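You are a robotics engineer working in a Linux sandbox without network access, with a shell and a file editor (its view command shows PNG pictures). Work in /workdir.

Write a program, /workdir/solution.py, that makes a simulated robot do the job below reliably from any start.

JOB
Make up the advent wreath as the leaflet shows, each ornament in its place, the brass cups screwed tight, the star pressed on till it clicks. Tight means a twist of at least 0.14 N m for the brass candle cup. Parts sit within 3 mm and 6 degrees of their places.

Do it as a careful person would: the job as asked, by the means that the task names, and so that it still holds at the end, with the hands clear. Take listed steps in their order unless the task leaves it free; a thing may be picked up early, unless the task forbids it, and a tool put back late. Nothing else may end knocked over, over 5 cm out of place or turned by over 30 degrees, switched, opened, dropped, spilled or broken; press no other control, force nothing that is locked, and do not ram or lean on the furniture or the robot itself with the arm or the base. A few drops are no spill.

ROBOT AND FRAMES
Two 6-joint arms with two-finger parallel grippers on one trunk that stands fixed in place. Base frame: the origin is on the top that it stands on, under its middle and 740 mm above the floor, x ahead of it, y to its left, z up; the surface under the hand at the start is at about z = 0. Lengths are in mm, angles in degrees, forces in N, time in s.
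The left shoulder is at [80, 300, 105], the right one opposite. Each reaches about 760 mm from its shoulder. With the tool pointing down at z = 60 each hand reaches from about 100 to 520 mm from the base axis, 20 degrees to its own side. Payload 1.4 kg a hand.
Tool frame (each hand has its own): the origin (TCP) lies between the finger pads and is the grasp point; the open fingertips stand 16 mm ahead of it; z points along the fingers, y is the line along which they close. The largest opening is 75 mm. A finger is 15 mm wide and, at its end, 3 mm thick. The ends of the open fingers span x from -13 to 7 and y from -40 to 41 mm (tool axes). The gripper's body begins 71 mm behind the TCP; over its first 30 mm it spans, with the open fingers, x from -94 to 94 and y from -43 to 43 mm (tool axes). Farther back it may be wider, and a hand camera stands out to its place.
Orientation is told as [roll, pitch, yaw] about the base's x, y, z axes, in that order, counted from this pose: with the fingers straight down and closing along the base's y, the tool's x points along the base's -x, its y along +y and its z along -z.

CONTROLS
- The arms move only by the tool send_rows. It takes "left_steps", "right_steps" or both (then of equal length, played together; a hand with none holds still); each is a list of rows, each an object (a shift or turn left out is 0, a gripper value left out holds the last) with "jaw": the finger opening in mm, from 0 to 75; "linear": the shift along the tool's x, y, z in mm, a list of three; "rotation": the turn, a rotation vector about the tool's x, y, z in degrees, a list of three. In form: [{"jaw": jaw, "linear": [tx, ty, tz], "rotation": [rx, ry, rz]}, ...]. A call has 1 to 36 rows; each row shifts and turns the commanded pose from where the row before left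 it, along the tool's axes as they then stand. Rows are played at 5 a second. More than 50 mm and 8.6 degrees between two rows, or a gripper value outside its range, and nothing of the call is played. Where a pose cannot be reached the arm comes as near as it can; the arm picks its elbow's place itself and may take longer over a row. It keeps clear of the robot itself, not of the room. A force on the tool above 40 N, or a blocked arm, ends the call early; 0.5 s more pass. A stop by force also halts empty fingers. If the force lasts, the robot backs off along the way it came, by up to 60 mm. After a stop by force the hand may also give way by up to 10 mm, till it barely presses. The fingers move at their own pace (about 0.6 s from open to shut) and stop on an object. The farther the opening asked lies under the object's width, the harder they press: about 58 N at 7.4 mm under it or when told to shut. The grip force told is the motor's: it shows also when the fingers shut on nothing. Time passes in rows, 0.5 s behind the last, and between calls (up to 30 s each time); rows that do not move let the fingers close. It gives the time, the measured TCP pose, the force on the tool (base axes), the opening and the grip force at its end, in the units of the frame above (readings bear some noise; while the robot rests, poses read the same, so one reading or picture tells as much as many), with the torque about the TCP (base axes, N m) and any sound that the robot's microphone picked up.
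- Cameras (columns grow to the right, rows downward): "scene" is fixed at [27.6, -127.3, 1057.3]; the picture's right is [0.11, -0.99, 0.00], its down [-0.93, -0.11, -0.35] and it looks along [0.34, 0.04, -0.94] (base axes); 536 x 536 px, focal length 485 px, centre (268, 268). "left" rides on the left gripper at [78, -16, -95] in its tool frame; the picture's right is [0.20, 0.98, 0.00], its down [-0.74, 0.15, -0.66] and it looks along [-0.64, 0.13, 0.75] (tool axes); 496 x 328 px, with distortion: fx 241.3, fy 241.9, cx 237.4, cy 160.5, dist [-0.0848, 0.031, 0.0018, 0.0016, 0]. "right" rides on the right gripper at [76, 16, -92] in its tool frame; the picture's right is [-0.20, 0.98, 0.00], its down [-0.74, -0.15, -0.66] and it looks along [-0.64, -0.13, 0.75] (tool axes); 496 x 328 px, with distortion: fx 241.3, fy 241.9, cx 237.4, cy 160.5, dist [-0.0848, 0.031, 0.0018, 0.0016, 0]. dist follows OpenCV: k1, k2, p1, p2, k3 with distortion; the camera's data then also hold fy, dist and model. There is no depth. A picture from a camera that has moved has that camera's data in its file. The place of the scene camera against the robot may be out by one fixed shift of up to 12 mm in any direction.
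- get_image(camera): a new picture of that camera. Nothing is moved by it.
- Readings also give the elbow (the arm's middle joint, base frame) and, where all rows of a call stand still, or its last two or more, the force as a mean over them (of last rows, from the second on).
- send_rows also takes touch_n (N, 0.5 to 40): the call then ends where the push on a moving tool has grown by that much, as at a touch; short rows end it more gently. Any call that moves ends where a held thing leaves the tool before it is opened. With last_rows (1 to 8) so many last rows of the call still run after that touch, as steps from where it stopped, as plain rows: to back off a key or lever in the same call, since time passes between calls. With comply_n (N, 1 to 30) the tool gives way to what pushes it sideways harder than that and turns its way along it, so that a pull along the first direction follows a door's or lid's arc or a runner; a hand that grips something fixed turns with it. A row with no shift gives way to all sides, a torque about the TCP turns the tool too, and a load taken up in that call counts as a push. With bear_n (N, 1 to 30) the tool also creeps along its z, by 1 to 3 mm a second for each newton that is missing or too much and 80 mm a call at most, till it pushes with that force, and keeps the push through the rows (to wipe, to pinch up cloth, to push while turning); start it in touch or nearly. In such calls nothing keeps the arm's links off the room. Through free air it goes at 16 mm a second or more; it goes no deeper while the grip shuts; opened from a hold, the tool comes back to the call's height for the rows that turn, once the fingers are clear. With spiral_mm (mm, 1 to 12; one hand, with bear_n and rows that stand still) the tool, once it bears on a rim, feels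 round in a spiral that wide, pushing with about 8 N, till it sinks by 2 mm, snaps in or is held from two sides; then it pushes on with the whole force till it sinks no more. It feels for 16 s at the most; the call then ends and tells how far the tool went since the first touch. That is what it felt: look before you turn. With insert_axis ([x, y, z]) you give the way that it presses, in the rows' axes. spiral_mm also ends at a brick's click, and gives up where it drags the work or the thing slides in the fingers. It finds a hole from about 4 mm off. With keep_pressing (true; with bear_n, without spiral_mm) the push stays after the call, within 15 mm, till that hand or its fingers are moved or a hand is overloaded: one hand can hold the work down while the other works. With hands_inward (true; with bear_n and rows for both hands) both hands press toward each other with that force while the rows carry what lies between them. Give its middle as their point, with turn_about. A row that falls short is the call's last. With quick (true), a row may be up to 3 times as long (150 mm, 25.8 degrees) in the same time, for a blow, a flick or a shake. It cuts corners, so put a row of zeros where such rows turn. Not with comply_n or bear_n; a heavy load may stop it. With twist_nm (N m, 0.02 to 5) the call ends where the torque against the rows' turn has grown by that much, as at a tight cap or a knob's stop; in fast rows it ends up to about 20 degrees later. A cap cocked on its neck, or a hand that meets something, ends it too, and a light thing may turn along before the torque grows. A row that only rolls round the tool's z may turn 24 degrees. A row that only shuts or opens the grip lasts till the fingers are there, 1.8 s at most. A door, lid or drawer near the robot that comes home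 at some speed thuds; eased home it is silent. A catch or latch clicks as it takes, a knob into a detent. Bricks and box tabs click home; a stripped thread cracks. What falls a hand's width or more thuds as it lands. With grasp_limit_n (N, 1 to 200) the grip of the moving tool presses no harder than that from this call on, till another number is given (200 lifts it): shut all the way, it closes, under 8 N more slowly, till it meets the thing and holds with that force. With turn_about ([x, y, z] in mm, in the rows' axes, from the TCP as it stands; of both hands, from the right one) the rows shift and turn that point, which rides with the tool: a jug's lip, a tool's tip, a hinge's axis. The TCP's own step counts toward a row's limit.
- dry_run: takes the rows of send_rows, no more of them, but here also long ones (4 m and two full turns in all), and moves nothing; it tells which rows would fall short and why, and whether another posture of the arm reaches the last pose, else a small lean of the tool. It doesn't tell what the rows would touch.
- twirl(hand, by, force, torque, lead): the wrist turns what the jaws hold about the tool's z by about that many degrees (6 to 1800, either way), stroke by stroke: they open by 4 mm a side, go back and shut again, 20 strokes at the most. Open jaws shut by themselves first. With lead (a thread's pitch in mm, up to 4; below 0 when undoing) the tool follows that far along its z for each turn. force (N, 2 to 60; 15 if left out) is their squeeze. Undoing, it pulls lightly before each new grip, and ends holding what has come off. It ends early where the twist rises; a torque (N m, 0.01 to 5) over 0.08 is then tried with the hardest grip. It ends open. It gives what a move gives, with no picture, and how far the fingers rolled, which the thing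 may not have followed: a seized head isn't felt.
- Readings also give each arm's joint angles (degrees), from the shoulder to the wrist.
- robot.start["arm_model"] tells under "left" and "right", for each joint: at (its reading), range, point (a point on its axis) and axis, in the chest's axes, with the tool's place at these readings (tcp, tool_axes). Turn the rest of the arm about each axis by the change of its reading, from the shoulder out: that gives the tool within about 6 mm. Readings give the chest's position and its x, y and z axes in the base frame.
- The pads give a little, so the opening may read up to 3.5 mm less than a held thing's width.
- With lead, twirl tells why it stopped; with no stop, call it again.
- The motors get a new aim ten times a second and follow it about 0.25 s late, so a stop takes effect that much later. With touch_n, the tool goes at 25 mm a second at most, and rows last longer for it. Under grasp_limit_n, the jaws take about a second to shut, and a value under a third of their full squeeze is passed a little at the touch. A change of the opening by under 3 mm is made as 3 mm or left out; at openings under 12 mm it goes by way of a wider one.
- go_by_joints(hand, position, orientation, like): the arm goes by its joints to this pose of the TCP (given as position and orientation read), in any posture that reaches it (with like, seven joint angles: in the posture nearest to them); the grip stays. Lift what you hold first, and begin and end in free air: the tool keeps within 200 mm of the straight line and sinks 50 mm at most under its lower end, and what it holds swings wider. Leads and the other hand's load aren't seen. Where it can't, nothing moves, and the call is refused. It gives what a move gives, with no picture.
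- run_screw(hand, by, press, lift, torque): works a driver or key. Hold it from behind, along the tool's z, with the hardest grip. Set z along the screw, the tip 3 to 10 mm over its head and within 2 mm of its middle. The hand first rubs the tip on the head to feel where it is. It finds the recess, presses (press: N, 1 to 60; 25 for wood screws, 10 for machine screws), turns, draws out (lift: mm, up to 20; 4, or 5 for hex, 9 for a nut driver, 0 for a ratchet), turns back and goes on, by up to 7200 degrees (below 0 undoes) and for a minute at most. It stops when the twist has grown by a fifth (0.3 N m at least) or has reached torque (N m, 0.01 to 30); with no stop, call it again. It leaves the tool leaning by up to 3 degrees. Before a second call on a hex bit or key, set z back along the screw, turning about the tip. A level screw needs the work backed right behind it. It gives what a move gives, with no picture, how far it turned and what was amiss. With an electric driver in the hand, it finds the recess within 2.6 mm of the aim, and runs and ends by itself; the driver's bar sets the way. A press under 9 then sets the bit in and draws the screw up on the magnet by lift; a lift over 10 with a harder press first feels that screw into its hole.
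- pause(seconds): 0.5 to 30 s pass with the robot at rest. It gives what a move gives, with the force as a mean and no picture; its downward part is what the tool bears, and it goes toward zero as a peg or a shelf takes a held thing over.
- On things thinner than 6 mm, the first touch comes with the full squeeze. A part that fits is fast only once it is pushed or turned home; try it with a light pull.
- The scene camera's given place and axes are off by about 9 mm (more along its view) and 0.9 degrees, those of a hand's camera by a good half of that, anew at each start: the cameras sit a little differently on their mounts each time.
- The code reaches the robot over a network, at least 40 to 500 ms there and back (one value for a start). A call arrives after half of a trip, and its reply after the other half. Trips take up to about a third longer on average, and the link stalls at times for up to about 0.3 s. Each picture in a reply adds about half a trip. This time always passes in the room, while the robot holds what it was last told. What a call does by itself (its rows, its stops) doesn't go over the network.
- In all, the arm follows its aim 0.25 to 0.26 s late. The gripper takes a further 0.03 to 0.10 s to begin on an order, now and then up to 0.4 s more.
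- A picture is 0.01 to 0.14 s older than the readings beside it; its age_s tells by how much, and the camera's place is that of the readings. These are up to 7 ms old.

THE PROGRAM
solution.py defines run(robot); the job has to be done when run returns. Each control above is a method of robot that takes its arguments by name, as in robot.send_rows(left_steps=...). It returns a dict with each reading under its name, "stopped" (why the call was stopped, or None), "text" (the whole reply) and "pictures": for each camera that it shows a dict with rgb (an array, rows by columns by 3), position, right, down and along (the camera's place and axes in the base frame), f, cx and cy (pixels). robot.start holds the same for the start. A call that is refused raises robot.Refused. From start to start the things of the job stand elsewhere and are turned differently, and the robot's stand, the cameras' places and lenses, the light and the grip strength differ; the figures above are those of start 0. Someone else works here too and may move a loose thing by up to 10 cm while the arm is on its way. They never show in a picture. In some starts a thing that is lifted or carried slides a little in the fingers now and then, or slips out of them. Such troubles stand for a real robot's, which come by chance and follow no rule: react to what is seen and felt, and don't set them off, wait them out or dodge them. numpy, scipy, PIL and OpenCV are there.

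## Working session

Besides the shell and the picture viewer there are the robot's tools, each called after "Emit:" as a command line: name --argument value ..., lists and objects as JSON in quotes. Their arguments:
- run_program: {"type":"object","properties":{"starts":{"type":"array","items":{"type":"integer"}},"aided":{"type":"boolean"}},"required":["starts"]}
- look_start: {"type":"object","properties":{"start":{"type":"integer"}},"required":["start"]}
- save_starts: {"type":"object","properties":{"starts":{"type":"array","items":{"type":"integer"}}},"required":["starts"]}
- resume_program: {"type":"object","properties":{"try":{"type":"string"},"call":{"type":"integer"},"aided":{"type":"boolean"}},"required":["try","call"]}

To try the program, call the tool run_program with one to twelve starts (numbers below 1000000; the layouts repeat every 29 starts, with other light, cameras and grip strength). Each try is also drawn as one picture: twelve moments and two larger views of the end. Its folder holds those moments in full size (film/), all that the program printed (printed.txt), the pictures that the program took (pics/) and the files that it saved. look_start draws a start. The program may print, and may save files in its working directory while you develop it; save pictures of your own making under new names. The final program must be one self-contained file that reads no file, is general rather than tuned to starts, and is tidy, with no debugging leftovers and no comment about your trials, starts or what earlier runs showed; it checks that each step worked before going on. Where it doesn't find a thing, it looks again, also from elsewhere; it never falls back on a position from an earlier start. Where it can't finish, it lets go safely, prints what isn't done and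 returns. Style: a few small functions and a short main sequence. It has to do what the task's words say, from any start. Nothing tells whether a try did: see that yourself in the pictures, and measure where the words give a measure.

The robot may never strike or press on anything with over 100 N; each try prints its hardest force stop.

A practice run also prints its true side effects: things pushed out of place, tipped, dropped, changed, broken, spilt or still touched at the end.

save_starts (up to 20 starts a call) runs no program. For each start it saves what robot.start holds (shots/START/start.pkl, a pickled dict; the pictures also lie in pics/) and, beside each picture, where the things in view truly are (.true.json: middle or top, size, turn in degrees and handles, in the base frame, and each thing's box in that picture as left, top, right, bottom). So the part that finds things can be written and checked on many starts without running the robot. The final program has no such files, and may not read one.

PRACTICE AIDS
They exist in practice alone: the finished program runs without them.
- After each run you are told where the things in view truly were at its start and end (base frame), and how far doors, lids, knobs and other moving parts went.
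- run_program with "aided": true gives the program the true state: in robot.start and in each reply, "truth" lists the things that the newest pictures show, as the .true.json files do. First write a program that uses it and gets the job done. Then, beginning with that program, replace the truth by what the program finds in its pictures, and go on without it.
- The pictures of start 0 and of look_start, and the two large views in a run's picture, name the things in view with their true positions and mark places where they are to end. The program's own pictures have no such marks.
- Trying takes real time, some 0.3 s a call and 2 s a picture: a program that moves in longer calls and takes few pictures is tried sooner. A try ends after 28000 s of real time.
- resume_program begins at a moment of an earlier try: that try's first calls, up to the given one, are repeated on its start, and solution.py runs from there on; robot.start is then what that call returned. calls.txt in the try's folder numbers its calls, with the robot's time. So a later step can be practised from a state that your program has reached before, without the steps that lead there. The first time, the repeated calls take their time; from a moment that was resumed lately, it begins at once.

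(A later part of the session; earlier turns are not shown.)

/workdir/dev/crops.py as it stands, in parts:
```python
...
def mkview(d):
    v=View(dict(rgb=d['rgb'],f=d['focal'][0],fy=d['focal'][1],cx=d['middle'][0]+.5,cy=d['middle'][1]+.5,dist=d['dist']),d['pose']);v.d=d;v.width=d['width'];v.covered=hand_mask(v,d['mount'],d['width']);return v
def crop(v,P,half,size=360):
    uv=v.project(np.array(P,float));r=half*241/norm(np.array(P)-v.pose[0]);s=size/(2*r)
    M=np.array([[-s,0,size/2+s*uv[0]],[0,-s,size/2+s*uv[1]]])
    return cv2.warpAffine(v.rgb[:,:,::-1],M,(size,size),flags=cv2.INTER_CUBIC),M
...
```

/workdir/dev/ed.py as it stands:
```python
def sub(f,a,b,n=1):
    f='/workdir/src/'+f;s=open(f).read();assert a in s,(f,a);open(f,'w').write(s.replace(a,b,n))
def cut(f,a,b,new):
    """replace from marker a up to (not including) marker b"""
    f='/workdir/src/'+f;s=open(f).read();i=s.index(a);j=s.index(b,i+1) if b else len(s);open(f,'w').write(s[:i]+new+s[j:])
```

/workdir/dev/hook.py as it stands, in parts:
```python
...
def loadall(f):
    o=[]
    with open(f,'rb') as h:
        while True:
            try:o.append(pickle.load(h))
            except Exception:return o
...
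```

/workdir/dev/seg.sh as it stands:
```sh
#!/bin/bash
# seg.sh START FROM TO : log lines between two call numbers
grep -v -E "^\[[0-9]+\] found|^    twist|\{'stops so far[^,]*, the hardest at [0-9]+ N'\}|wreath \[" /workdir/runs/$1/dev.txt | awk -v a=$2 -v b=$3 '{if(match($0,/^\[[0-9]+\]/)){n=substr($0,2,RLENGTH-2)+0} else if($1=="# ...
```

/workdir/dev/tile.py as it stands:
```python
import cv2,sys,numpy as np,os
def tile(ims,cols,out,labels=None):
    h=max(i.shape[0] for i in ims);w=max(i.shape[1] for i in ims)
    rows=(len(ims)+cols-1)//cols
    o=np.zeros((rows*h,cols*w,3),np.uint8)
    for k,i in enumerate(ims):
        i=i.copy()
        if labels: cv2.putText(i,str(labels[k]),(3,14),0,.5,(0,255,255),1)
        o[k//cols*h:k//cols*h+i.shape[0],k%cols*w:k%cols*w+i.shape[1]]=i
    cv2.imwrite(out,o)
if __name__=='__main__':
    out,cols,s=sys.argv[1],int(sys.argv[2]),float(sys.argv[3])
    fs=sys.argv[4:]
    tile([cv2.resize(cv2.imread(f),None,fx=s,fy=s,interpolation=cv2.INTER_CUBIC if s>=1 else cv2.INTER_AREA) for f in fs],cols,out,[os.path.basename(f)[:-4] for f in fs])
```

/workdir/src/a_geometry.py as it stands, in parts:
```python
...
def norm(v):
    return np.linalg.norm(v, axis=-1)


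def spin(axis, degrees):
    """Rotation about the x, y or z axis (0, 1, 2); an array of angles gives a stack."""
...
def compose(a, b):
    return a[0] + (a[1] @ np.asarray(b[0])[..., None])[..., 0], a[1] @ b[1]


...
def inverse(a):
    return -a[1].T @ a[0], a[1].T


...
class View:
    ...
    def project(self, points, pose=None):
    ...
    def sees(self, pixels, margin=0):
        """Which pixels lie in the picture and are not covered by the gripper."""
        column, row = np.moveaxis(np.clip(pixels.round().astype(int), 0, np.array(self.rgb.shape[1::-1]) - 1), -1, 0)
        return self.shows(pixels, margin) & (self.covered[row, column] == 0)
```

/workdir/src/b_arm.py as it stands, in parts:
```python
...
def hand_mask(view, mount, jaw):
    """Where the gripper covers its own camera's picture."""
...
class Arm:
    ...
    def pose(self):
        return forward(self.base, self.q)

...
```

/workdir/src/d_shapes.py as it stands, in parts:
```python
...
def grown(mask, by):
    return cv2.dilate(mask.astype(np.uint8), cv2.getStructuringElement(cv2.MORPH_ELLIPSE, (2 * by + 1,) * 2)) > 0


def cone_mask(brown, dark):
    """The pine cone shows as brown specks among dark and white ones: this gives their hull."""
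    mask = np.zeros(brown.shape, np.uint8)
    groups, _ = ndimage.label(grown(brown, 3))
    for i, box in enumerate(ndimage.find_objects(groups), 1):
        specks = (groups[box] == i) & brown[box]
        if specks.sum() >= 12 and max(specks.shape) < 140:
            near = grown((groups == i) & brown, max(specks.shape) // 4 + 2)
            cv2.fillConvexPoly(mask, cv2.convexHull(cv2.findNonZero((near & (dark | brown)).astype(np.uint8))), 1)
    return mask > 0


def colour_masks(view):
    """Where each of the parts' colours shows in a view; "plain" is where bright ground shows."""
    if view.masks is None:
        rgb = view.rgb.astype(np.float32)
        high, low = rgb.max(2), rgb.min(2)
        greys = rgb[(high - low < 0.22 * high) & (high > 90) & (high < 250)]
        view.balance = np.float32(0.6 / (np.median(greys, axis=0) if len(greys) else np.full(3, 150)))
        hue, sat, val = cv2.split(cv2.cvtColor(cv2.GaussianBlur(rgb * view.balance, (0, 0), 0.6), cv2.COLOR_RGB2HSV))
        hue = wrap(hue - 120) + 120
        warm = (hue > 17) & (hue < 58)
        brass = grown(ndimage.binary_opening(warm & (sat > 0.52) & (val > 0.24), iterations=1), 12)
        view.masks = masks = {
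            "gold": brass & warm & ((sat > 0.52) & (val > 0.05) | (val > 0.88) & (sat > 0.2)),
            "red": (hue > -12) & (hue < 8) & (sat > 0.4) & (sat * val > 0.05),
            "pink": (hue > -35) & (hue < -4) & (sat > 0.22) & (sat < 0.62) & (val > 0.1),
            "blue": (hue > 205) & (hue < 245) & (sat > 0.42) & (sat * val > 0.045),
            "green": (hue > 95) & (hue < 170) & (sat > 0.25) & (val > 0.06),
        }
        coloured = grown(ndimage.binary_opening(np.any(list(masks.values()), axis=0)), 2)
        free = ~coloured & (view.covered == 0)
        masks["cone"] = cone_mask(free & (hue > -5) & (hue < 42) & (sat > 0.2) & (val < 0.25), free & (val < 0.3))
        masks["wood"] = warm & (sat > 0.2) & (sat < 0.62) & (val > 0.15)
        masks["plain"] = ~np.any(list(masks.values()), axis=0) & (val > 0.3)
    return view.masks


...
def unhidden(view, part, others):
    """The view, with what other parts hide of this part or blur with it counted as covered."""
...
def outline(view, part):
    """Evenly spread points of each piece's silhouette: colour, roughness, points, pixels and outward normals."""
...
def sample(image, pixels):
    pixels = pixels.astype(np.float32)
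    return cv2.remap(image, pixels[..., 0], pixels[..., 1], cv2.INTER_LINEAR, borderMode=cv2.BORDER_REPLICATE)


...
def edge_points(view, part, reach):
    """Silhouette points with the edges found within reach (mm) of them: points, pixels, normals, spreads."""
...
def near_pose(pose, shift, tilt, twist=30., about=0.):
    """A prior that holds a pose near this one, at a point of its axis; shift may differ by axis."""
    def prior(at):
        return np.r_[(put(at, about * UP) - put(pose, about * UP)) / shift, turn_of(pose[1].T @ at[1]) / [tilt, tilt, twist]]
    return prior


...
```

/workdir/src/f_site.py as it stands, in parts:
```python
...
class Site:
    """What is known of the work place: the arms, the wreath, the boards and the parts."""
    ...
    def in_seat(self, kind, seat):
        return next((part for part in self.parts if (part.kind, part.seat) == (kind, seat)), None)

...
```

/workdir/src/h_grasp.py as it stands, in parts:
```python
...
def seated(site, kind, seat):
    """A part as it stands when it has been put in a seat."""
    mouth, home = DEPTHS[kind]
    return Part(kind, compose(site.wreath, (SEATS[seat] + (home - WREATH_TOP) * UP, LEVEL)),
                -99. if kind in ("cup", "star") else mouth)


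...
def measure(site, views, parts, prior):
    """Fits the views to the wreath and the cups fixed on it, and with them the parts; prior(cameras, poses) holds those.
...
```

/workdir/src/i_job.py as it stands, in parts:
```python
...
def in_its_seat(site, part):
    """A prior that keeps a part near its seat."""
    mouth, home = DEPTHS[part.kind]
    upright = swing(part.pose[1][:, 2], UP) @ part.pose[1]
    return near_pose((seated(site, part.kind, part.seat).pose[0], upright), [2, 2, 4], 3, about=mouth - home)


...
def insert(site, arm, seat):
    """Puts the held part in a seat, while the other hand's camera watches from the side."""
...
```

```bash
cd /workdir; cat > dev/st1.py <<'E'
from crops import *
D=loadall(f'/workdir/runs/{sys.argv[1]}/views.pkl');ims=[];lab=[]
for n in eval(sys.argv[2]):
    for d in D:
        if n-1<=d['n']<=n:
            T={t['name']:t for t in d['truth']};s,f,w=T.get('tree star'),T.get('tall wooden fir'),T.get('wreath base')
            print(d['n'],d['side'],s and (s['centre'],s.get('tilt'),s['foot_top_z']),f and (f['centre'],f.get('tilt')))
            if s: ims.append(crop(mkview(d),np.array(s['centre'])-[0,0,18],40,300)[0]);lab.append(str(d['n']))
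tile(ims,6,'/workdir/view/a.png',lab)
E
python dev/st1.py 030_start5 "[533,540,550,560,579,617]"
```

```text
532 right ([324.0, -66.0, 169.0], 0, [151.0, 187.0]) ([324.0, -66.0, 73.0], 0)
533 left ([324.0, -66.0, 169.0], 0, [151.0, 187.0]) ([324.0, -66.0, 73.0], 0)
539 right ([324.0, -66.0, 142.0], 0, [124.0, 160.0]) ([324.0, -66.0, 73.0], 0)
540 left ([324.0, -66.0, 142.0], 0, [124.0, 160.0]) ([324.0, -66.0, 73.0], 0)
549 right ([325.0, -69.0, 148.0], 3, [129.0, 166.0]) ([324.0, -65.0, 73.0], 0)
550 left ([325.0, -69.0, 148.0], 3, [129.0, 166.0]) ([324.0, -65.0, 73.0], 0)
559 right ([323.0, -66.0, 142.0], 1, [123.0, 160.0]) ([324.0, -66.0, 73.0], 0)
560 left ([323.0, -66.0, 142.0], 1, [123.0, 160.0]) ([324.0, -66.0, 73.0], 0)
578 right ([322.0, -66.0, 148.0], 3, [130.0, 167.0]) ([324.0, -65.0, 73.0], 1)
579 left ([322.0, -66.0, 148.0], 3, [130.0, 167.0]) ([324.0, -65.0, 73.0], 1)
616 right ([324.0, -65.0, 144.0], 1, [126.0, 162.0]) ([324.0, -65.0, 73.0], 0)
617 left ([324.0, -65.0, 144.0], 1, [126.0, 162.0]) ([324.0, -65.0, 73.0], 0)
```

View /workdir/view/a.png

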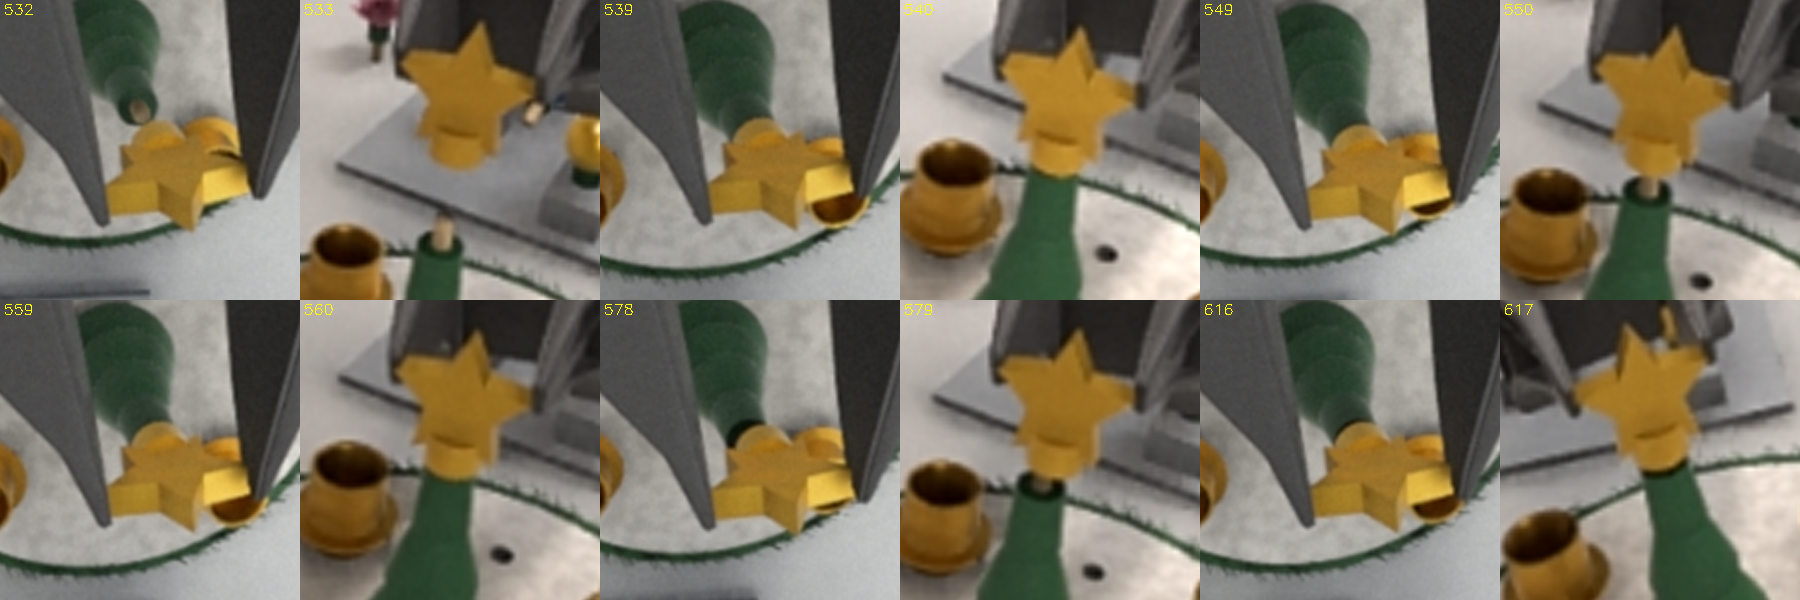

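```bash
cd /workdir; cat > dev/rep.py <<'E'
"""replays logged views on a checkpoint"""
from crops import *
from i_job import *
import glob,hook
class FakeRob: n=0
def load(run,n):
    ns=[int(f.split('site')[-1][:-4]) for f in glob.glob(f'/workdir/runs/{run}/site*.pkl')];m=max(x for x in ns if x<=n)
    site=pickle.load(open(f'/workdir/runs/{run}/site{m}.pkl','rb'))
    for a in site.arms: a.robot=FakeRob()
    return site
def view_of(site,d):
    v=mkview(d);v.arm=site.arms[d['side']=='right'];v.arm.read_q=d['joints'];v.arm.lag=np.zeros(6);v.arm.width=d['width'];return v
def over(v,parts,P,half,size=400,reach=2,others=None):
    im,M=crop(v,P,half,size);T=lambda p:tuple(np.round((M@[p[0],p[1],1])*16).astype(int))
    for part in parts:
        u=unhidden(v,part,others or parts)
        for c,r,pts,px,n in outline(u,part):
            for p in px: cv2.circle(im,T(p),10,(255,255,0),-1,cv2.LINE_AA,4)
        for p in edge_points(u,part,reach)[1]: cv2.circle(im,T(p),10,(255,0,255),-1,cv2.LINE_AA,4)
    return im
def show(*a): print(*a)
Site.note=lambda s,*a:print(*a)
Site.truth=lambda *a:''
E
cat > dev/st2.py <<'E'
from rep import *
run='030_start5';D=loadall(f'/workdir/runs/{run}/views.pkl');ims=[]
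for n in (540,560):
    site=load(run,n);ds=[d for d in D if n-1<=d['n']<=n];V=[view_of(site,d) for d in ds]
    arm=V[0].arm;V[1].covered|=grown(hand_mask(V[1],compose(inverse(V[1].pose),arm.pose and V[1].pose and compose(inverse(arm.pose),V[1].pose)) if 0 else compose(inverse(arm.pose),V[1].pose),arm.width),2)
    star=[p for p in site.parts if p.kind=='star'][0];fir=site.in_seat('fir',8)
    star.pose=seated(site,'star',8).pose[0],spin(2,-171);pr=near_pose(star.pose,3,3);pf=in_its_seat(site,fir)
    print('fir before',fir.pose[0]-site.wreath[0],fir.pose[1][:,2]*107)
    measure(site,V,[star,fir],lambda c,p:np.r_[pr(p[0]),pf(p[1])])
    print('fir',fir.pose[0]-site.wreath[0],fir.pose[1][:,2]*107,'star',star.pose[0]-site.wreath[0])
    ims+=[over(v,[star,fir],site.wreath[0]+55*UP,75,450,others=site.parts) for v in V]
tile(ims,4,'/workdir/view/a.png',['']*4)
E
cd dev; python st2.py
```

```text
fir before [ -1.04  -0.91 -18.31] [  1.08   0.24 106.99]
fir [ -1.07   1.39 -19.42] [  1.84  -5.99 106.82] star [-0.92  0.04 89.85]
fir before [ -1.04  -0.91 -18.31] [  1.08   0.24 106.99]
fir [ -1.35   1.93 -19.59] [  2.4   -7.16 106.73] star [-1.02  0.5  89.47]
```

View /workdir/view/a.png

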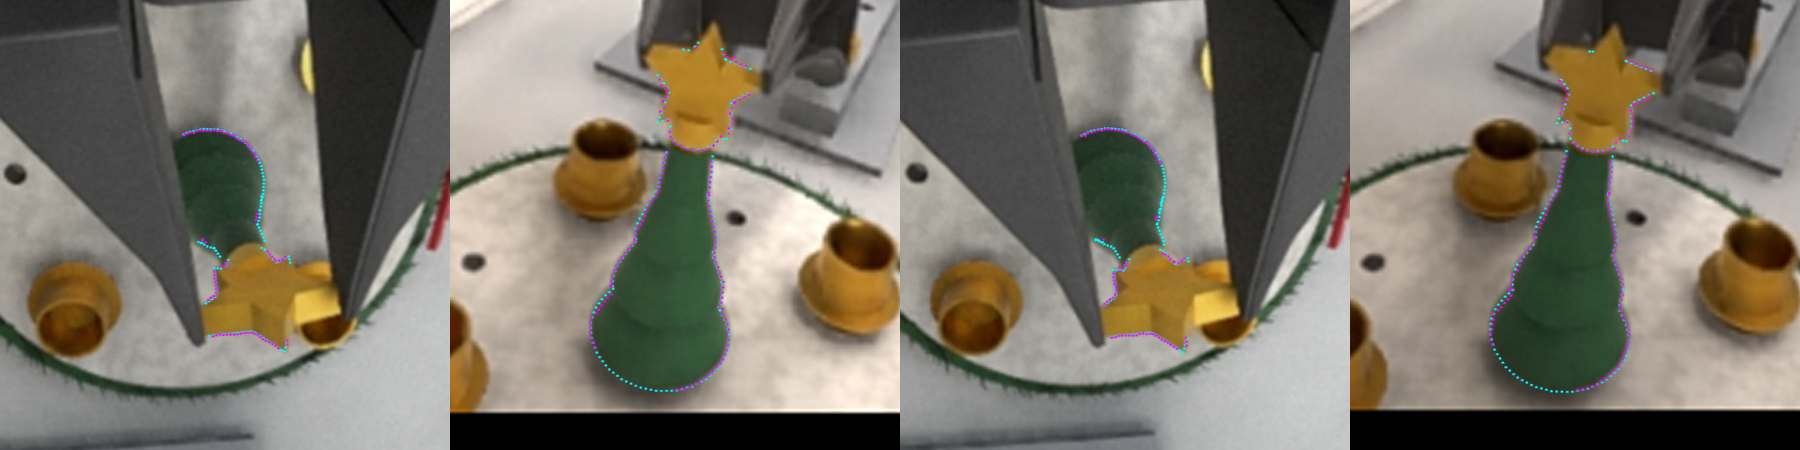

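```bash
cd /workdir/dev; python st1.py 030_start25 "[653,660,663]"; cp ../view/a.png ../view/b.png; python st1.py 030_start14 "[467,474,478]"; python -c "
import cv2,numpy as np
cv2.imwrite('../view/a.png',np.vstack([cv2.imread('../view/b.png'),cv2.imread('../view/a.png')]))"
```

```text
652 right ([323.0, 91.0, 172.0], 3, [153.0, 191.0]) ([324.0, 92.0, 73.0], 0)
653 left ([323.0, 91.0, 172.0], 3, [153.0, 191.0]) ([324.0, 92.0, 73.0], 0)
659 right ([325.0, 94.0, 144.0], 3, [125.0, 162.0]) ([324.0, 92.0, 73.0], 0)
660 left ([325.0, 94.0, 144.0], 3, [125.0, 162.0]) ([324.0, 92.0, 73.0], 0)
662 right ([324.0, 93.0, 159.0], 3, [140.0, 178.0]) ([324.0, 92.0, 73.0], 0)
663 left ([324.0, 94.0, 159.0], 3, [140.0, 178.0]) ([324.0, 92.0, 73.0], 0)
466 right ([331.0, 110.0, 167.0], 7, [148.0, 186.0]) ([336.0, 108.0, 73.0], 0)
467 left ([331.0, 110.0, 167.0], 7, [148.0, 186.0]) ([336.0, 108.0, 73.0], 0)
473 right ([337.0, 110.0, 143.0], 6, [124.0, 162.0]) ([336.0, 108.0, 73.0], 0)
474 left ([337.0, 110.0, 143.0], 6, [124.0, 162.0]) ([336.0, 108.0, 73.0], 0)
477 right ([337.0, 110.0, 141.0], 6, [122.0, 161.0]) ([336.0, 108.0, 73.0], 0)
478 left ([337.0, 110.0, 141.0], 6, [122.0, 161.0]) ([336.0, 108.0, 73.0], 0)
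```

View /workdir/view/a.png

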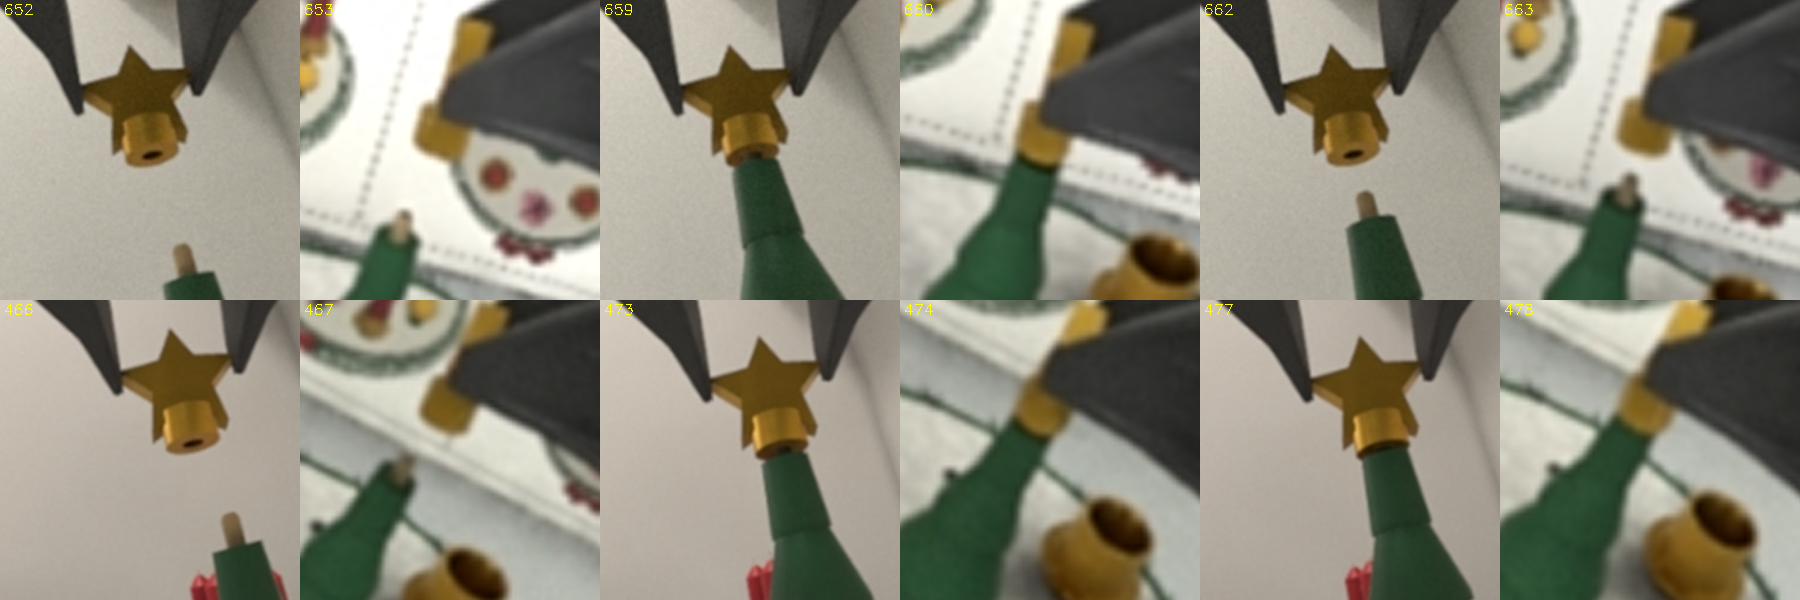

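```bash
cd /workdir; for s in 0 5 8 14 22 23 25; do echo == $s; grep -E "snap|press|push|askew" runs/030_start$s/dev.txt | sed -E 's/ +/ /g; s/ t \[[^]]*\]//; s/([0-9]\.[0-9])[0-9]+/\1/g' | cut -c1-75 | tr '\n' ';' | cut -c1-700; echo; done
```

```text
== 0
[505] press right 9.4 115.6 50.0; # 512 right f [1.6, -1.6, 8.8] w 7.2 {'heard': 'snap'};[512] push 6 [ 2.3 -1.7 -0.3] [1.6, -1.6, 8.8];[517] askew 6.3;[787] askew 0.1;

== 5
 # 623 right f [1.1, -1.7, 9.9] w 33.1 {'heard': 'snap'};[631] press right 9.0 81.2 20.0;[642] askew 7.0;[699] askew 0.9;[1071] askew 2.4;

== 8
[699] press right 11.6 0.1 20.0;[725] askew 2.8;[755] press right 12.9 2.8 20.0; # 762 right f [1.2, 0.8, 7.6] w 7.2 {'heard': 'snap'};[762] push 6 [ 0.6 -1.2 -3.6 ] [1.2, 0.8, 7.6];[767] askew 3.6;[1031] askew 0.6;

== 14
[484] press left -51.9 -77.4 50.0;[507] askew -74.9;[537] press left 11.9 -74.9 25.0;[562] askew -75.1;[592] press left 11.9 -75.1 50.0;[599] push 6 [ 1.6 0.6 -0.2] [0.3, 0.1, 8.5]; # 600 left f [1.7, 0.7, 13.8] w 7.0 {'heard': 'snap'};[600] push 12 [ 1.8 2.0 -2.2] [1.7, 0.7, 13.8];[605] askew -4.4;[660] askew -0.3;[712] askew -1.9;[765] askew -0.3;[1064] askew 0.9;

== 22
 # 494 right f [0.1, 0.4, 10.9] w 33.0 {'heard': 'snap'};[506] press left -72.8 -47.9 50.0;[529] askew -49.3;[559] press left 12.3 -49.3 14.9;[593] askew 0.5;[623] press left 13.0 0.5 10.0;[634] askew -1.5;[852] askew 1.5;

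== 23
[531] press left 10.5 -85.8 50.0;[538] push 6 [ 1.4 3.6 -3.9] [-1.0, -0.7, 6.6]; # 539 left f [-0.6, 2.4, 10.3] w 7.0 {'heard': 'snap'};[539] push 12 [ 2.1 5.2 -7.0] [-0.6, 2.4, 10.3];[544] askew -6.0;[807] askew -0.5;

== 25
[867] press right 11.4 -28.0 50.0;[874] push 6 [-0.2 -0.2 -3.2] [1.6, 1.8, 7.3]; # 875 right f [0.7, 1.1, 12.6] w 7.0 {'heard': 'snap'};[875] push 12 [-0.2 -1.4 -6.2] [0.7, 1.1, 12.6];[880] askew 4.0;[1183] askew -0.0;
```

```bash
cd /workdir; W=300 dev/seg.sh 030_start17 767 1000 | sed -E 's/held \[[^]]*\] fix \[[^]]*\]( \[[^]]*\.[^]]*\])?//' | cut -c1-140 | head -40
```

```text
[767] obs [ 0.33 1.86 15.08] tilt 1.5  [0, 2] like 0.98 | err [-1. 1. 1.] tilt 1 foot 137.0 yaw 179.0
[772] obs [0.3 4.08 8.74] tilt 1.9  [0, 2] like 0.98 | err [-1. 0. 0.] tilt 2 foot 129.0 yaw 179.0
[775] obs [ 1.87 -0.16 23.89] tilt 2.3  [0, 2] like 0.99 | err [-1. 1. 0.] tilt 2 foot 145.0 yaw 179.0
[782] obs [-0.95 3.99 2.67] tilt 0.1  [0, 2] like 0.99 | err [-1. 0. 0.] tilt 0 foot 124.0 yaw 179.0
[785] obs [-0.01 2.05 14.78] tilt 0.9  [0, 2] like 0.98 | err [-1. 1. 0.] tilt 0 foot 137.0 yaw 179.0
[792] obs [-1.33 3.7 3.24] tilt 0.5  [0, 2] like 0.98 | err [-1. -0. 1.] tilt 1 foot 124.0 yaw 179.0
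[795] obs [ 0.31 0.82 17.64] tilt 0.5  [0, 2] like 0.99 | err [-1. 0. 0.] tilt 1 foot 140.0 yaw 179.0
[801] obs [-0.34 1.19 7.79] tilt 1.6  [0, 2] like 0.98 | err [-0. 1. 0.] tilt 2 foot 130.0 yaw 179.0
[802] TROUBLE [('star', 8)] the star does not go into its seat
[811] put down star [167.96 21.86 8.3 ] 97
[812] held [-0.04 -0.48 0.07] 1.2 0.97 33.1 | err [-1. -1. 1.] tilt 98 foot 24.0 yaw 27.0
[832] stands fir 8 [-0.45 -0.32 -0.79] tilt 0.1 fix 0.1 like 0.91 | err [-1. 0. -0.] tilt 0 foot 17.0 yaw -169.0
[862] take star right [180.5 5.09 14.21] 124 grip 3 spare 3 lean 120
[864] seen [0. 0. 0.] 124 0.0 0.0 | err [72. 33. -2.] tilt 97 foot -3.0 yaw 61.0
[864] TROUBLE [('star', 8)] the star is not where it was
[887] stands fir 8 [-0.67 -0.41 -0.81] tilt 0.3 fix 0.1 like 0.90 | err [-1. 0. -0.] tilt 0 foot 17.0 yaw -169.0
[979] TROUBLE [('star', 8)] no star is to be found
```

```bash
cd /workdir; cat > dev/sg.sh <<'E'
#!/bin/bash
W=300 /workdir/dev/seg.sh $1 $2 $3 | sed -E 's/held \[[^]]*\] fix \[[^]]*\]( \[[^]]*\.[^]]*\])?//; s/([0-9]\.[0-9])[0-9]+/\1/g; s/ yaw.*//; s/stopped in row//' | grep -v -E "stands (fir|star)|askew|checkpoint" | cut -c1-${C:-125}
E
chmod +x dev/sg.sh; dev/sg.sh 030_start5 642 900 | head -48
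```

```text
[643] take blue right [ 374. -334.6 12.0] 74 grip 0 spare 7 lean -66
[645] seen [-0.8 1.4 -1.1] 73 0.9 1.0 | err [-2. 1. -0.] tilt 73 foot -8.0
[650] held [-0.1 -0.0 -0.2 ] 0.9 0.9 29.0 | err [-1. 1. 1.] tilt 73 foot 28.0
[651] put down blue [171.7 58.7 3.5] 73
[652] held [ 0.3 -0.4 0.6] 1.1 0.9 29.0 | err [ 0. -0. -1.] tilt 74 foot 21.0
[657] take blue left [171.7 58.7 3.5] 73 grip 0 spare 13 lean 60
[659] seen [-3.7 -2.0 -1.1] 72 0.9 1.0 | err [-2. -0. -1.] tilt 73 foot -16.0
[664] held [ 3.3 -1.5 -4.4] 6.1 0.9 29.0 | err [-2. 0. 1.] tilt 73 foot 20.0
[664] TROUBLE [('blue', 2)] the blue cannot be put there as it is held
[671] TROUBLE [('blue', 2)] the blue cannot be put there as it is held
[678] put down blue [118.1 5.1 3.5] 73
[679] held [ 0.7 -0.3 -1.4] 1.5 0.9 29.0 | err [-1. 0. 0.] tilt 69 foot 20.0
[744] take blue left [118.2 2.9 2.0] 71 grip 0 spare 13 lean 54
[746] seen [-0.2 0.5 -0.4] 70 0.8 0.9 | err [-2. 0. -1.] tilt 73 foot -16.0
[751] held [ 0.9 0.1 -2.6] 1.9 0.9 29.0 | err [-2. 1. -2.] tilt 73 foot 22.0
[753] insert blue 2 left [-44. -7. 134. -1. 12. 9.] watched True
[755] obs [ 3.4 3.3 36.7] tilt 3.5  [1, 4] like 0.5 | err [-1. -1. 0.] tilt 2 foot 53.0
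[760] obs [ 0.3 0.0 11.2] tilt 1.7  [0, 3] like 0.5 | err [ 0. -1. -0.] tilt 2 foot 27.0
[764] obs [ 0.9 -0.4 0.3] tilt 2.6  [0, 3] like 0.6 | err [ 1. -2. 1.] tilt 1 foot 16.0
[769] stands blue 2 [ 1.1 -0.0 -0.2] tilt 0.4 fix 1.9 like 0.9 | err [-0. -1. 0.] tilt 0 foot 17.0
[771] take cone right [ 292.5 -436.6 29.0] 71 grip 0 spare 5 lean 54
[773] seen [-2.0 0.0 0.0] 71 0.7 0.7 | err [-6. -2. 0.] tilt 0 foot 8.0
[778] held [ 0.2 -0.0 0.1] 0.0 0.6 32.5 | err [-6. -2. -1.] tilt 0 foot 48.0
[780] insert cone 0 right [ 20. 16. 103. 39. -50. -60.] watched True
[782] obs [-7.9 2.7 38.7] tilt 4.6  [0, 2] like 0.6 | err [-2. 2. -4.] tilt 71 foot 59.0
[789] obs [-1.3 -0.8 9.5] tilt 0.5  [0, 1] like 0.4 | err [-2. 2. -6.] tilt 68 foot 31.0
[793] obs [-4.3 -2.8 -3.9] tilt 2.0  [0, 1] like 0.1 | err [-2. 3. -7.] tilt 67 foot 17.0
[793] TROUBLE [('cone', 0)] the cone is not in the fingers as it should be
[803] insert cone 0 right [ 21. 13. 104. 37. -46. -60.] watched True
[805] obs [-8.0 2.5 41.6] tilt 5.3  [0, 3] like 0.5 | err [-4. 4. -4.] tilt 68 foot 62.0
[812] obs [-0.4 0.9 9.2] tilt 0.1  [0, 3] like 0.5 | err [-3. 3. -6.] tilt 66 foot 32.0
[816] obs [-2.2 -1.0 -4.9] tilt 1.1  [0, 2] like 0.3 | err [-3. 4. -8.] tilt 66 foot 18.0
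[821] stands cone 0 [ 0.3 -1.4 -2.9] tilt 1.1 fix 1.3 like 0.6 | err [ 3. 3. -5.] tilt 68 foot 21.0
[823] take rose right [ 493.5 -367.5 0.6] 0 grip 0 spare 19 lean 30
[825] seen [ 1.2 0.0 -0.7] 0 0.8 0.8 | err [2. 1. 0.] tilt 0 foot 0.0
[830] held [ 0.0 -2.3 -2.0] 1.1 0.8 32.2 | err [ 4. 2. -0.] tilt 0 foot 34.0
[832] insert rose 4 right [ 45. -8. 121. 42. -18. -31.] watched True
[834] obs [-0.9 -6.3 35. ] tilt 0.7  [1, 1] like 0.5 | err [-0. 1. -0.] tilt 0 foot 52.0
[841] obs [-0.5 1.2 13.1] tilt 1.1  [0, 0] like 0.5 | err [-1. 1. 0.] tilt 1 foot 30.0
[845] obs [-0.1 0.3 -1. ] tilt 0.9  [0, 0] like 0.6 | err [-1. 1. -1.] tilt 0 foot 16.0
[850] stands rose 4 [ 0.1 -0.3 -0.9] tilt 0.7 fix 1.3 like 0.9 | err [-1. 0. -1.] tilt 0 foot 17.0
[852] take gold right [ 323.0 -274.5 8.3] 0 grip 0 spare 16 lean 48
[854] seen [-0.3 0.7 -0.6] 0 0.9 1.0 | err [-1. 0. -0.] tilt 0 foot 8.0
[859] held [-3.0 1.0 -1.7] 2.0 0.8 28.7 | err [-2. 2. 1.] tilt 3 foot 47.0
[861] insert gold 6 right [ 17. -15. 133. 27. -36. -42.] watched True
[863] obs [-4.1 0.3 38.7] tilt 0.2  [1, 1] like 0.5 | err [ 0. -1. 0.] tilt 0 foot 55.0
[870] obs [ 0.0 0.5 10.7 ] tilt 0.5  [0, 0] like 0.4 | err [0. 1. 0.] tilt 0 foot 28.0
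[874] obs [ 0.7 1.8 -0.3] tilt 1.5  [0, 0] like 0.4 | err [-0. 0. 0.] tilt 0 foot 17.0
```

```bash
cd /workdir/dev; cat det.py data.py | head -62; cat > cn0.py <<'E'
from rep import *
ims=[];lab=[]
for run,ns in (('030_start5',(773,778,821)),('030_start14',None)):
    D=loadall(f'/workdir/runs/{run}/views.pkl');k=0
    for d in D:
        t=[t for t in d['truth'] if 'cone' in t['name']]
        if t and (ns and (d['n'] in ns or 58<d['n']<75 and k<3) or not ns and 58<d['n']<75 and k<6):
            v=mkview(d);P=np.array(t[0]['centre'],float)
            if not v.sees(v.project(P),10): continue
            k+=1;im=crop(v,P,48,300)[0];m=colour_masks(v);c=np.zeros_like(v.rgb);c[m['cone']]=(150,80,0);c[m['green']]=(0,200,0);c[m['wood']]=(230,200,120);c[m['plain']]=(120,120,120);v.rgb=c
            ims.append(np.vstack([im,cv2.resize(crop(v,P,48,300)[0],None,fx=1,fy=1)]));lab.append(f"{d['n']} t{t[0].get('tilt')}")
tile([cv2.resize(i,None,fx=.75,fy=.75) for i in ims],6,'/workdir/view/a.png',lab)
E
python cn0.py
```

```text
import sys;sys.path.insert(0,'/workdir/dev')
from data import *
from g_find import *
import os
PASSES=1
def detect(n,verbose=False):
    s=load(n);s.middle=s.wreath[0]*[1,1,0]
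    for a in s.arms: a.load=None
    s.parts=[];s.boards=[];s.note=(print if verbose else lambda *a:0);V=[v for v in s.views if v.tag=='survey'];t0=time.time()
    cells=table_cells(s,35)
    L=[v for v in s.views if v.tag=='learn']
    for v in s.views: v.joints=v.d['joints']
    L=[v for v in L if match_marks(v,0,25)]
    for a in s.arms: a.tips=find_fingertips([v for v in L if v.arm is a])
    w0=s.wreath[0];s.wreath=wreath_pose(*calibrate(s.arms,L,np.r_[w0[:2],0]));s.shift+=s.wreath[0]-w0;print('rms %.2f'%calibrate.rms,end=' ')
    for v in V: v.pose=compose(forward(v.arm.base,v.joints+v.arm.error(v.joints)),v.arm.mount)
    for k in range(PASSES):
        s.parts=[];s.boards=[]
        for a in s.arms:
            own=[v for v in V if v.arm is a];take_stock(s,a,own,cells[(cells[:,1]-s.wreath[0][1])*a.sign>120])
        if k<PASSES-1: w0=s.wreath[0];tie_in(s,L,V);s.shift+=s.wreath[0]-w0;print('rms %.2f'%calibrate.rms,sum(len(v.marks[0]) for v in V),end=' ')
    for v in s.views: v.masks=None
    pickle.dump((s.wreath,s.parts,s.boards,[(a.offsets,a.flex,a.mount,a.base) for a in s.arms]),open(f'/tmp/site{n}.pkl','wb'))
    s.V=V;s.cpu=time.time()-t0;return s
if __name__=='__main__':
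  for n in eval(sys.argv[1]):
    s=detect(n,len(sys.argv)>2);print('==',n,'%.0fs'%s.cpu,'missing',s.missing())
    mid=dict(cup=15,candle=50,fir=57,star=18,blue=28,gold=28,cone=31,rose=24.5);A=[];B=[];T=[]
    for p in s.parts:
        c=put(p.pose,mid[p.kind]*UP);ts=[t for t in s.truth if t['name']==NAMES[p.kind]]
        if not ts: print('no truth',p.kind);continue
        t=min(ts,key=lambda t:norm(t['centre']-c+s.shift));A.append(c);B.append(t['centre']);T.append((p,t))
    A,B=np.array(A),np.array(B);e=A-B-s.shift;c=np.c_[-B[:,1]+s.wreath[0][1],B[:,0]-s.wreath[0][0]];ok=norm(e)<25;a=(e[ok,:2]*c[ok]).sum()/(c[ok]**2).sum();e[:,:2]-=a*c
    print('rms',np.sqrt((e**2).mean(0)).round(1),end=' ');print(' '.join('%s[%.0f %.0f %.0f|%d/%d %.2f]'%(p.kind[:4],*d,p.tilt,t['tilt'],p.score)+('<%d>'%wrap(bearing(p.pose[1][:,0])-t['yaw']-np.degrees(a),180) if p.kind=='star' else '') for (p,t),d in zip(T,e) if norm(d)>3.5 or p.score<.75 or abs(p.tilt-t['tilt'])>4 or p.kind=='star'),end='')
    for b in s.boards:
        t=[t for t in s.truth if t['name']==b.kind]
        if t: d=b.pose[0]-t[0]['centre']-s.shift;print('  ',b.kind,(d[:2]-a*np.array([-b.pose[0][1]+s.wreath[0][1],b.pose[0][0]-s.wreath[0][0]])).round(),round(bearing(b.pose[1][:,0])-t[0]['yaw']-90-np.degrees(a),1),end='')
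    print()
"""recorded surveys, for offline tests"""
import sys;sys.path.insert(0,'/workdir/dev')
from hook import *
from f_site import *
from crops import mkview,crop,overlay
from tile import tile
from exp import NAMES
import glob
def layouts(): return sorted(int(f.split('start')[1]) for f in glob.glob('/workdir/runs/026_start*'))
def load(n,cls=None):
    run=glob.glob(f'/workdir/runs/026_start{n}')[0]
    st=pickle.load(open(glob.glob(run+'/state*.pkl')[0],'rb'));cls=cls or Site;s=cls.__new__(cls);s.arms=[]
    for d in st.pop('arms'):
        a=Arm.__new__(Arm);r=d.pop('root',None);a.__dict__.update(d);s.arms.append(a)
        if r is not None: a.base=(r,LEVEL);a.read_base=(d['read_root'],LEVEL);a.flex=np.zeros(6);a.tips=None
    s.__dict__.update(st);s.views=[]
    for d in loadall(run+'/views.pkl'):
        v=mkview(d);v.arm=s.arms[d['side']=='right'];v.tag=d['tag'];s.views.append(v)
    W0=[t for t in s.truth if t['name']=='wreath base'][0];c0=np.array(W0['centre'])+spin(2,W0['yaw']+90)@[8.7,0,0];s.shift=np.r_[s.wreath[0][:2]-c0[:2],0]
    return s
```

View /workdir/view/a.png

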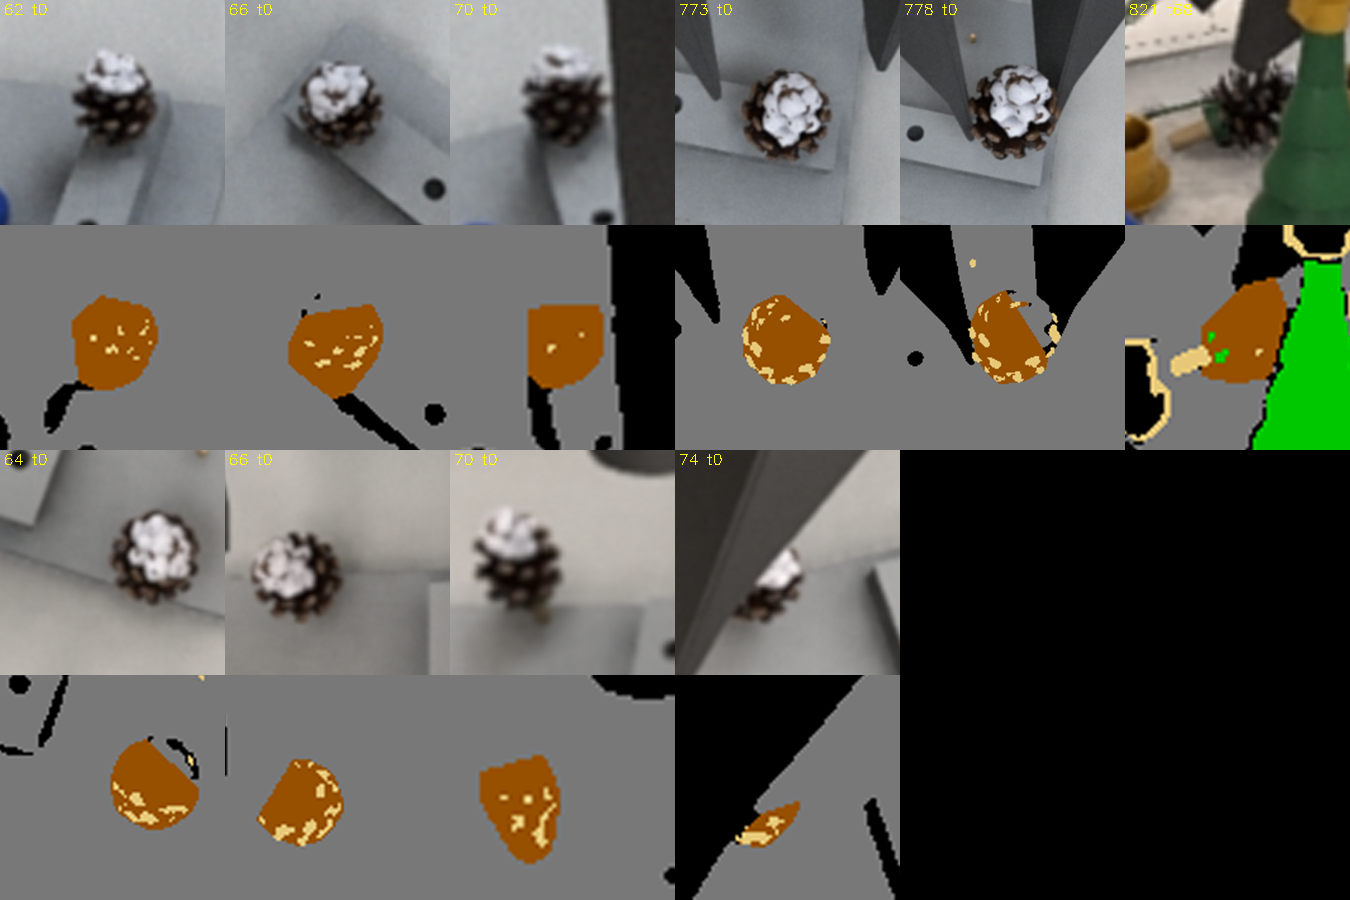

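```bash
cd /workdir/dev; cat > cn1.py <<'E'
from rep import *
import random
random.seed(3);S=[]
for f in sorted(glob.glob('/workdir/runs/030_start*/views.pkl')+glob.glob('/workdir/runs/026_start*/views.pkl')):
    D=loadall(f);c=[]
    for d in D:
        t=[t for t in d['truth'] or [] if 'cone' in t['name']]
        if t:
            v=mkview(d);P=np.array(t[0]['centre'],float)
            if v.sees(v.project(P),12) and norm(P-v.pose[0])<450 and d['n']>44: c.append((f,d,t[0]))
    S+=random.sample(c,min(len(c),8 if '030' in f else 2))
pickle.dump(S,open('/tmp/cones.pkl','wb'));print(len(S))
E
python cn1.py; cat > cn2.py <<'E'
from rep import *
S=pickle.load(open('/tmp/cones.pkl','rb'));ims=[];lab=[]
for i in eval(sys.argv[1]):
    f,d,t=S[i];v=mkview(d);P=np.array(t['centre'],float)
    im=crop(v,P,42,150)[0];m=colour_masks(v);c=np.zeros_like(v.rgb);c[m['plain']]=(120,120,120)
    if 'snow' in m: c[m['snow']]=(220,220,255)
    c[m['wood']]=(230,200,120);c[m['cone']]=(150,80,0);c[m['green']]=(0,200,0);v.rgb=c
    ims.append(np.vstack([im,crop(v,P,42,150)[0]]));lab.append(f"{i}")
tile(ims,12,'/workdir/view/a.png',lab)
E
python - <<'E'
import sys;sys.path.insert(0,'/workdir/dev')
from ed import *
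cut('d_shapes.py','def cone_mask','def colour_masks','''def cone_mask(brown, dark):
    """The pine cone's body shows as brown specks among dark ones."""
    specks = cv2.blur(brown.astype(np.float32), (9, 9)) > 0.08
    body = cv2.morphologyEx((grown(specks & brown, 5) & (dark | brown)).astype(np.uint8), cv2.MORPH_CLOSE, np.ones((3, 3)))
    return body > 0


''')
sub('d_shapes.py','''cone_mask(free & (hue > -5) & (hue < 42) & (sat > 0.2) & (val < 0.25), free & (val < 0.3))''','''cone_mask(free & (hue > -10) & (hue < 38) & (sat > 0.2) & (val < 0.4), free & (val < 0.16))''')
sub('d_shapes.py','''        masks["plain"] = ~np.any(list(masks.values()), axis=0) & (val > 0.3)
''','''        masks["plain"] = ~np.any(list(masks.values()), axis=0) & (val > 0.3)
        masks["snow"] = masks["plain"] & (val > 0.5)
''')
E
python cn2.py "range(0,144,4)"
```

```text
109Traceback (most recent call last):
  File "/workdir/dev/cn2.py", line 4, in <module>
    f,d,t=S[i];v=mkview(d);P=np.array(t['centre'],float)
          ~^^^
IndexError: list index out of range
```

View /workdir/view/a.png

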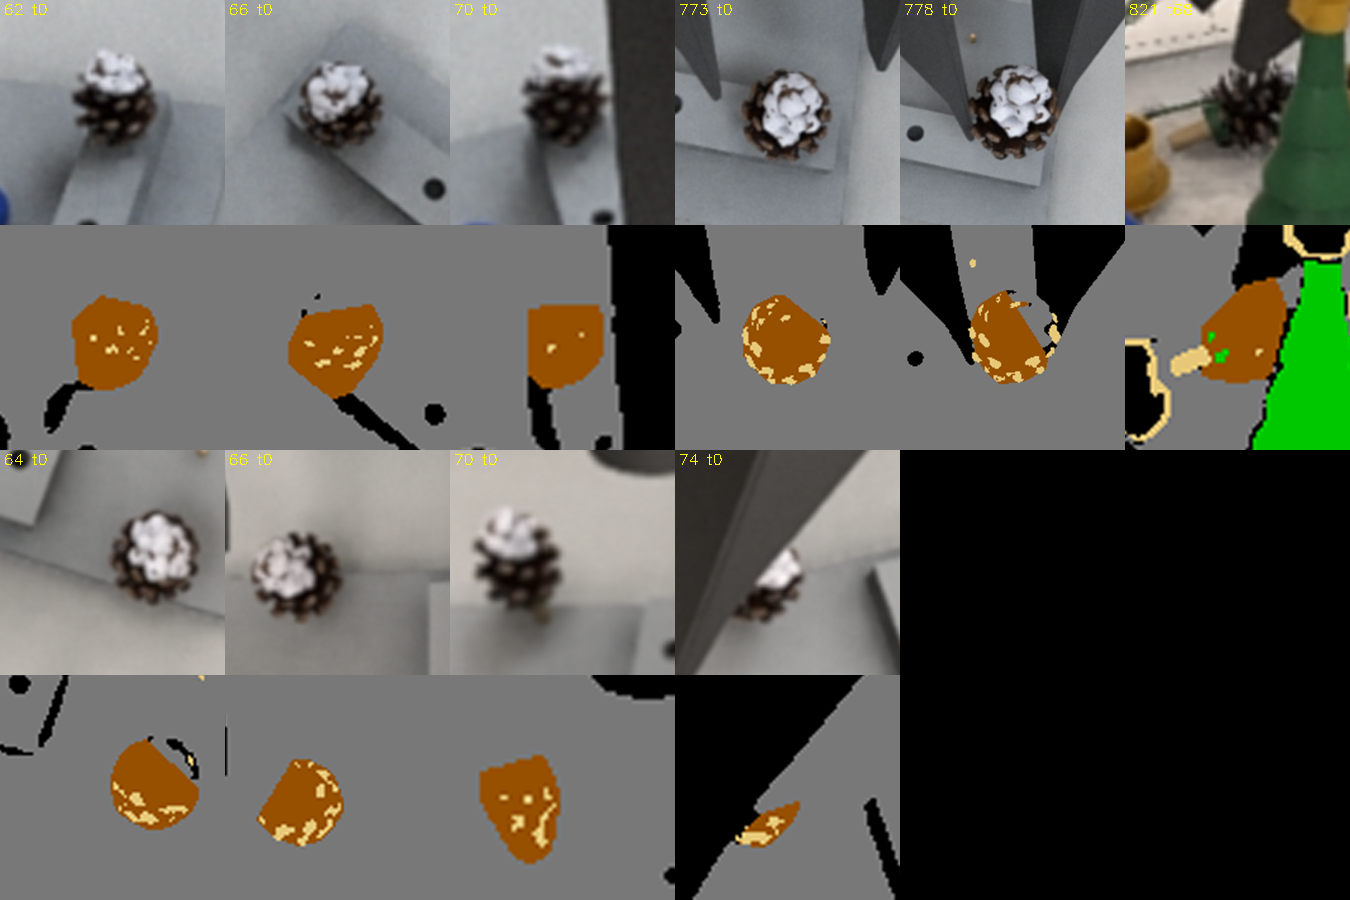

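```bash
cd /workdir/dev; python cn2.py "range(0,108,3)"
```

```text
(no output)
```

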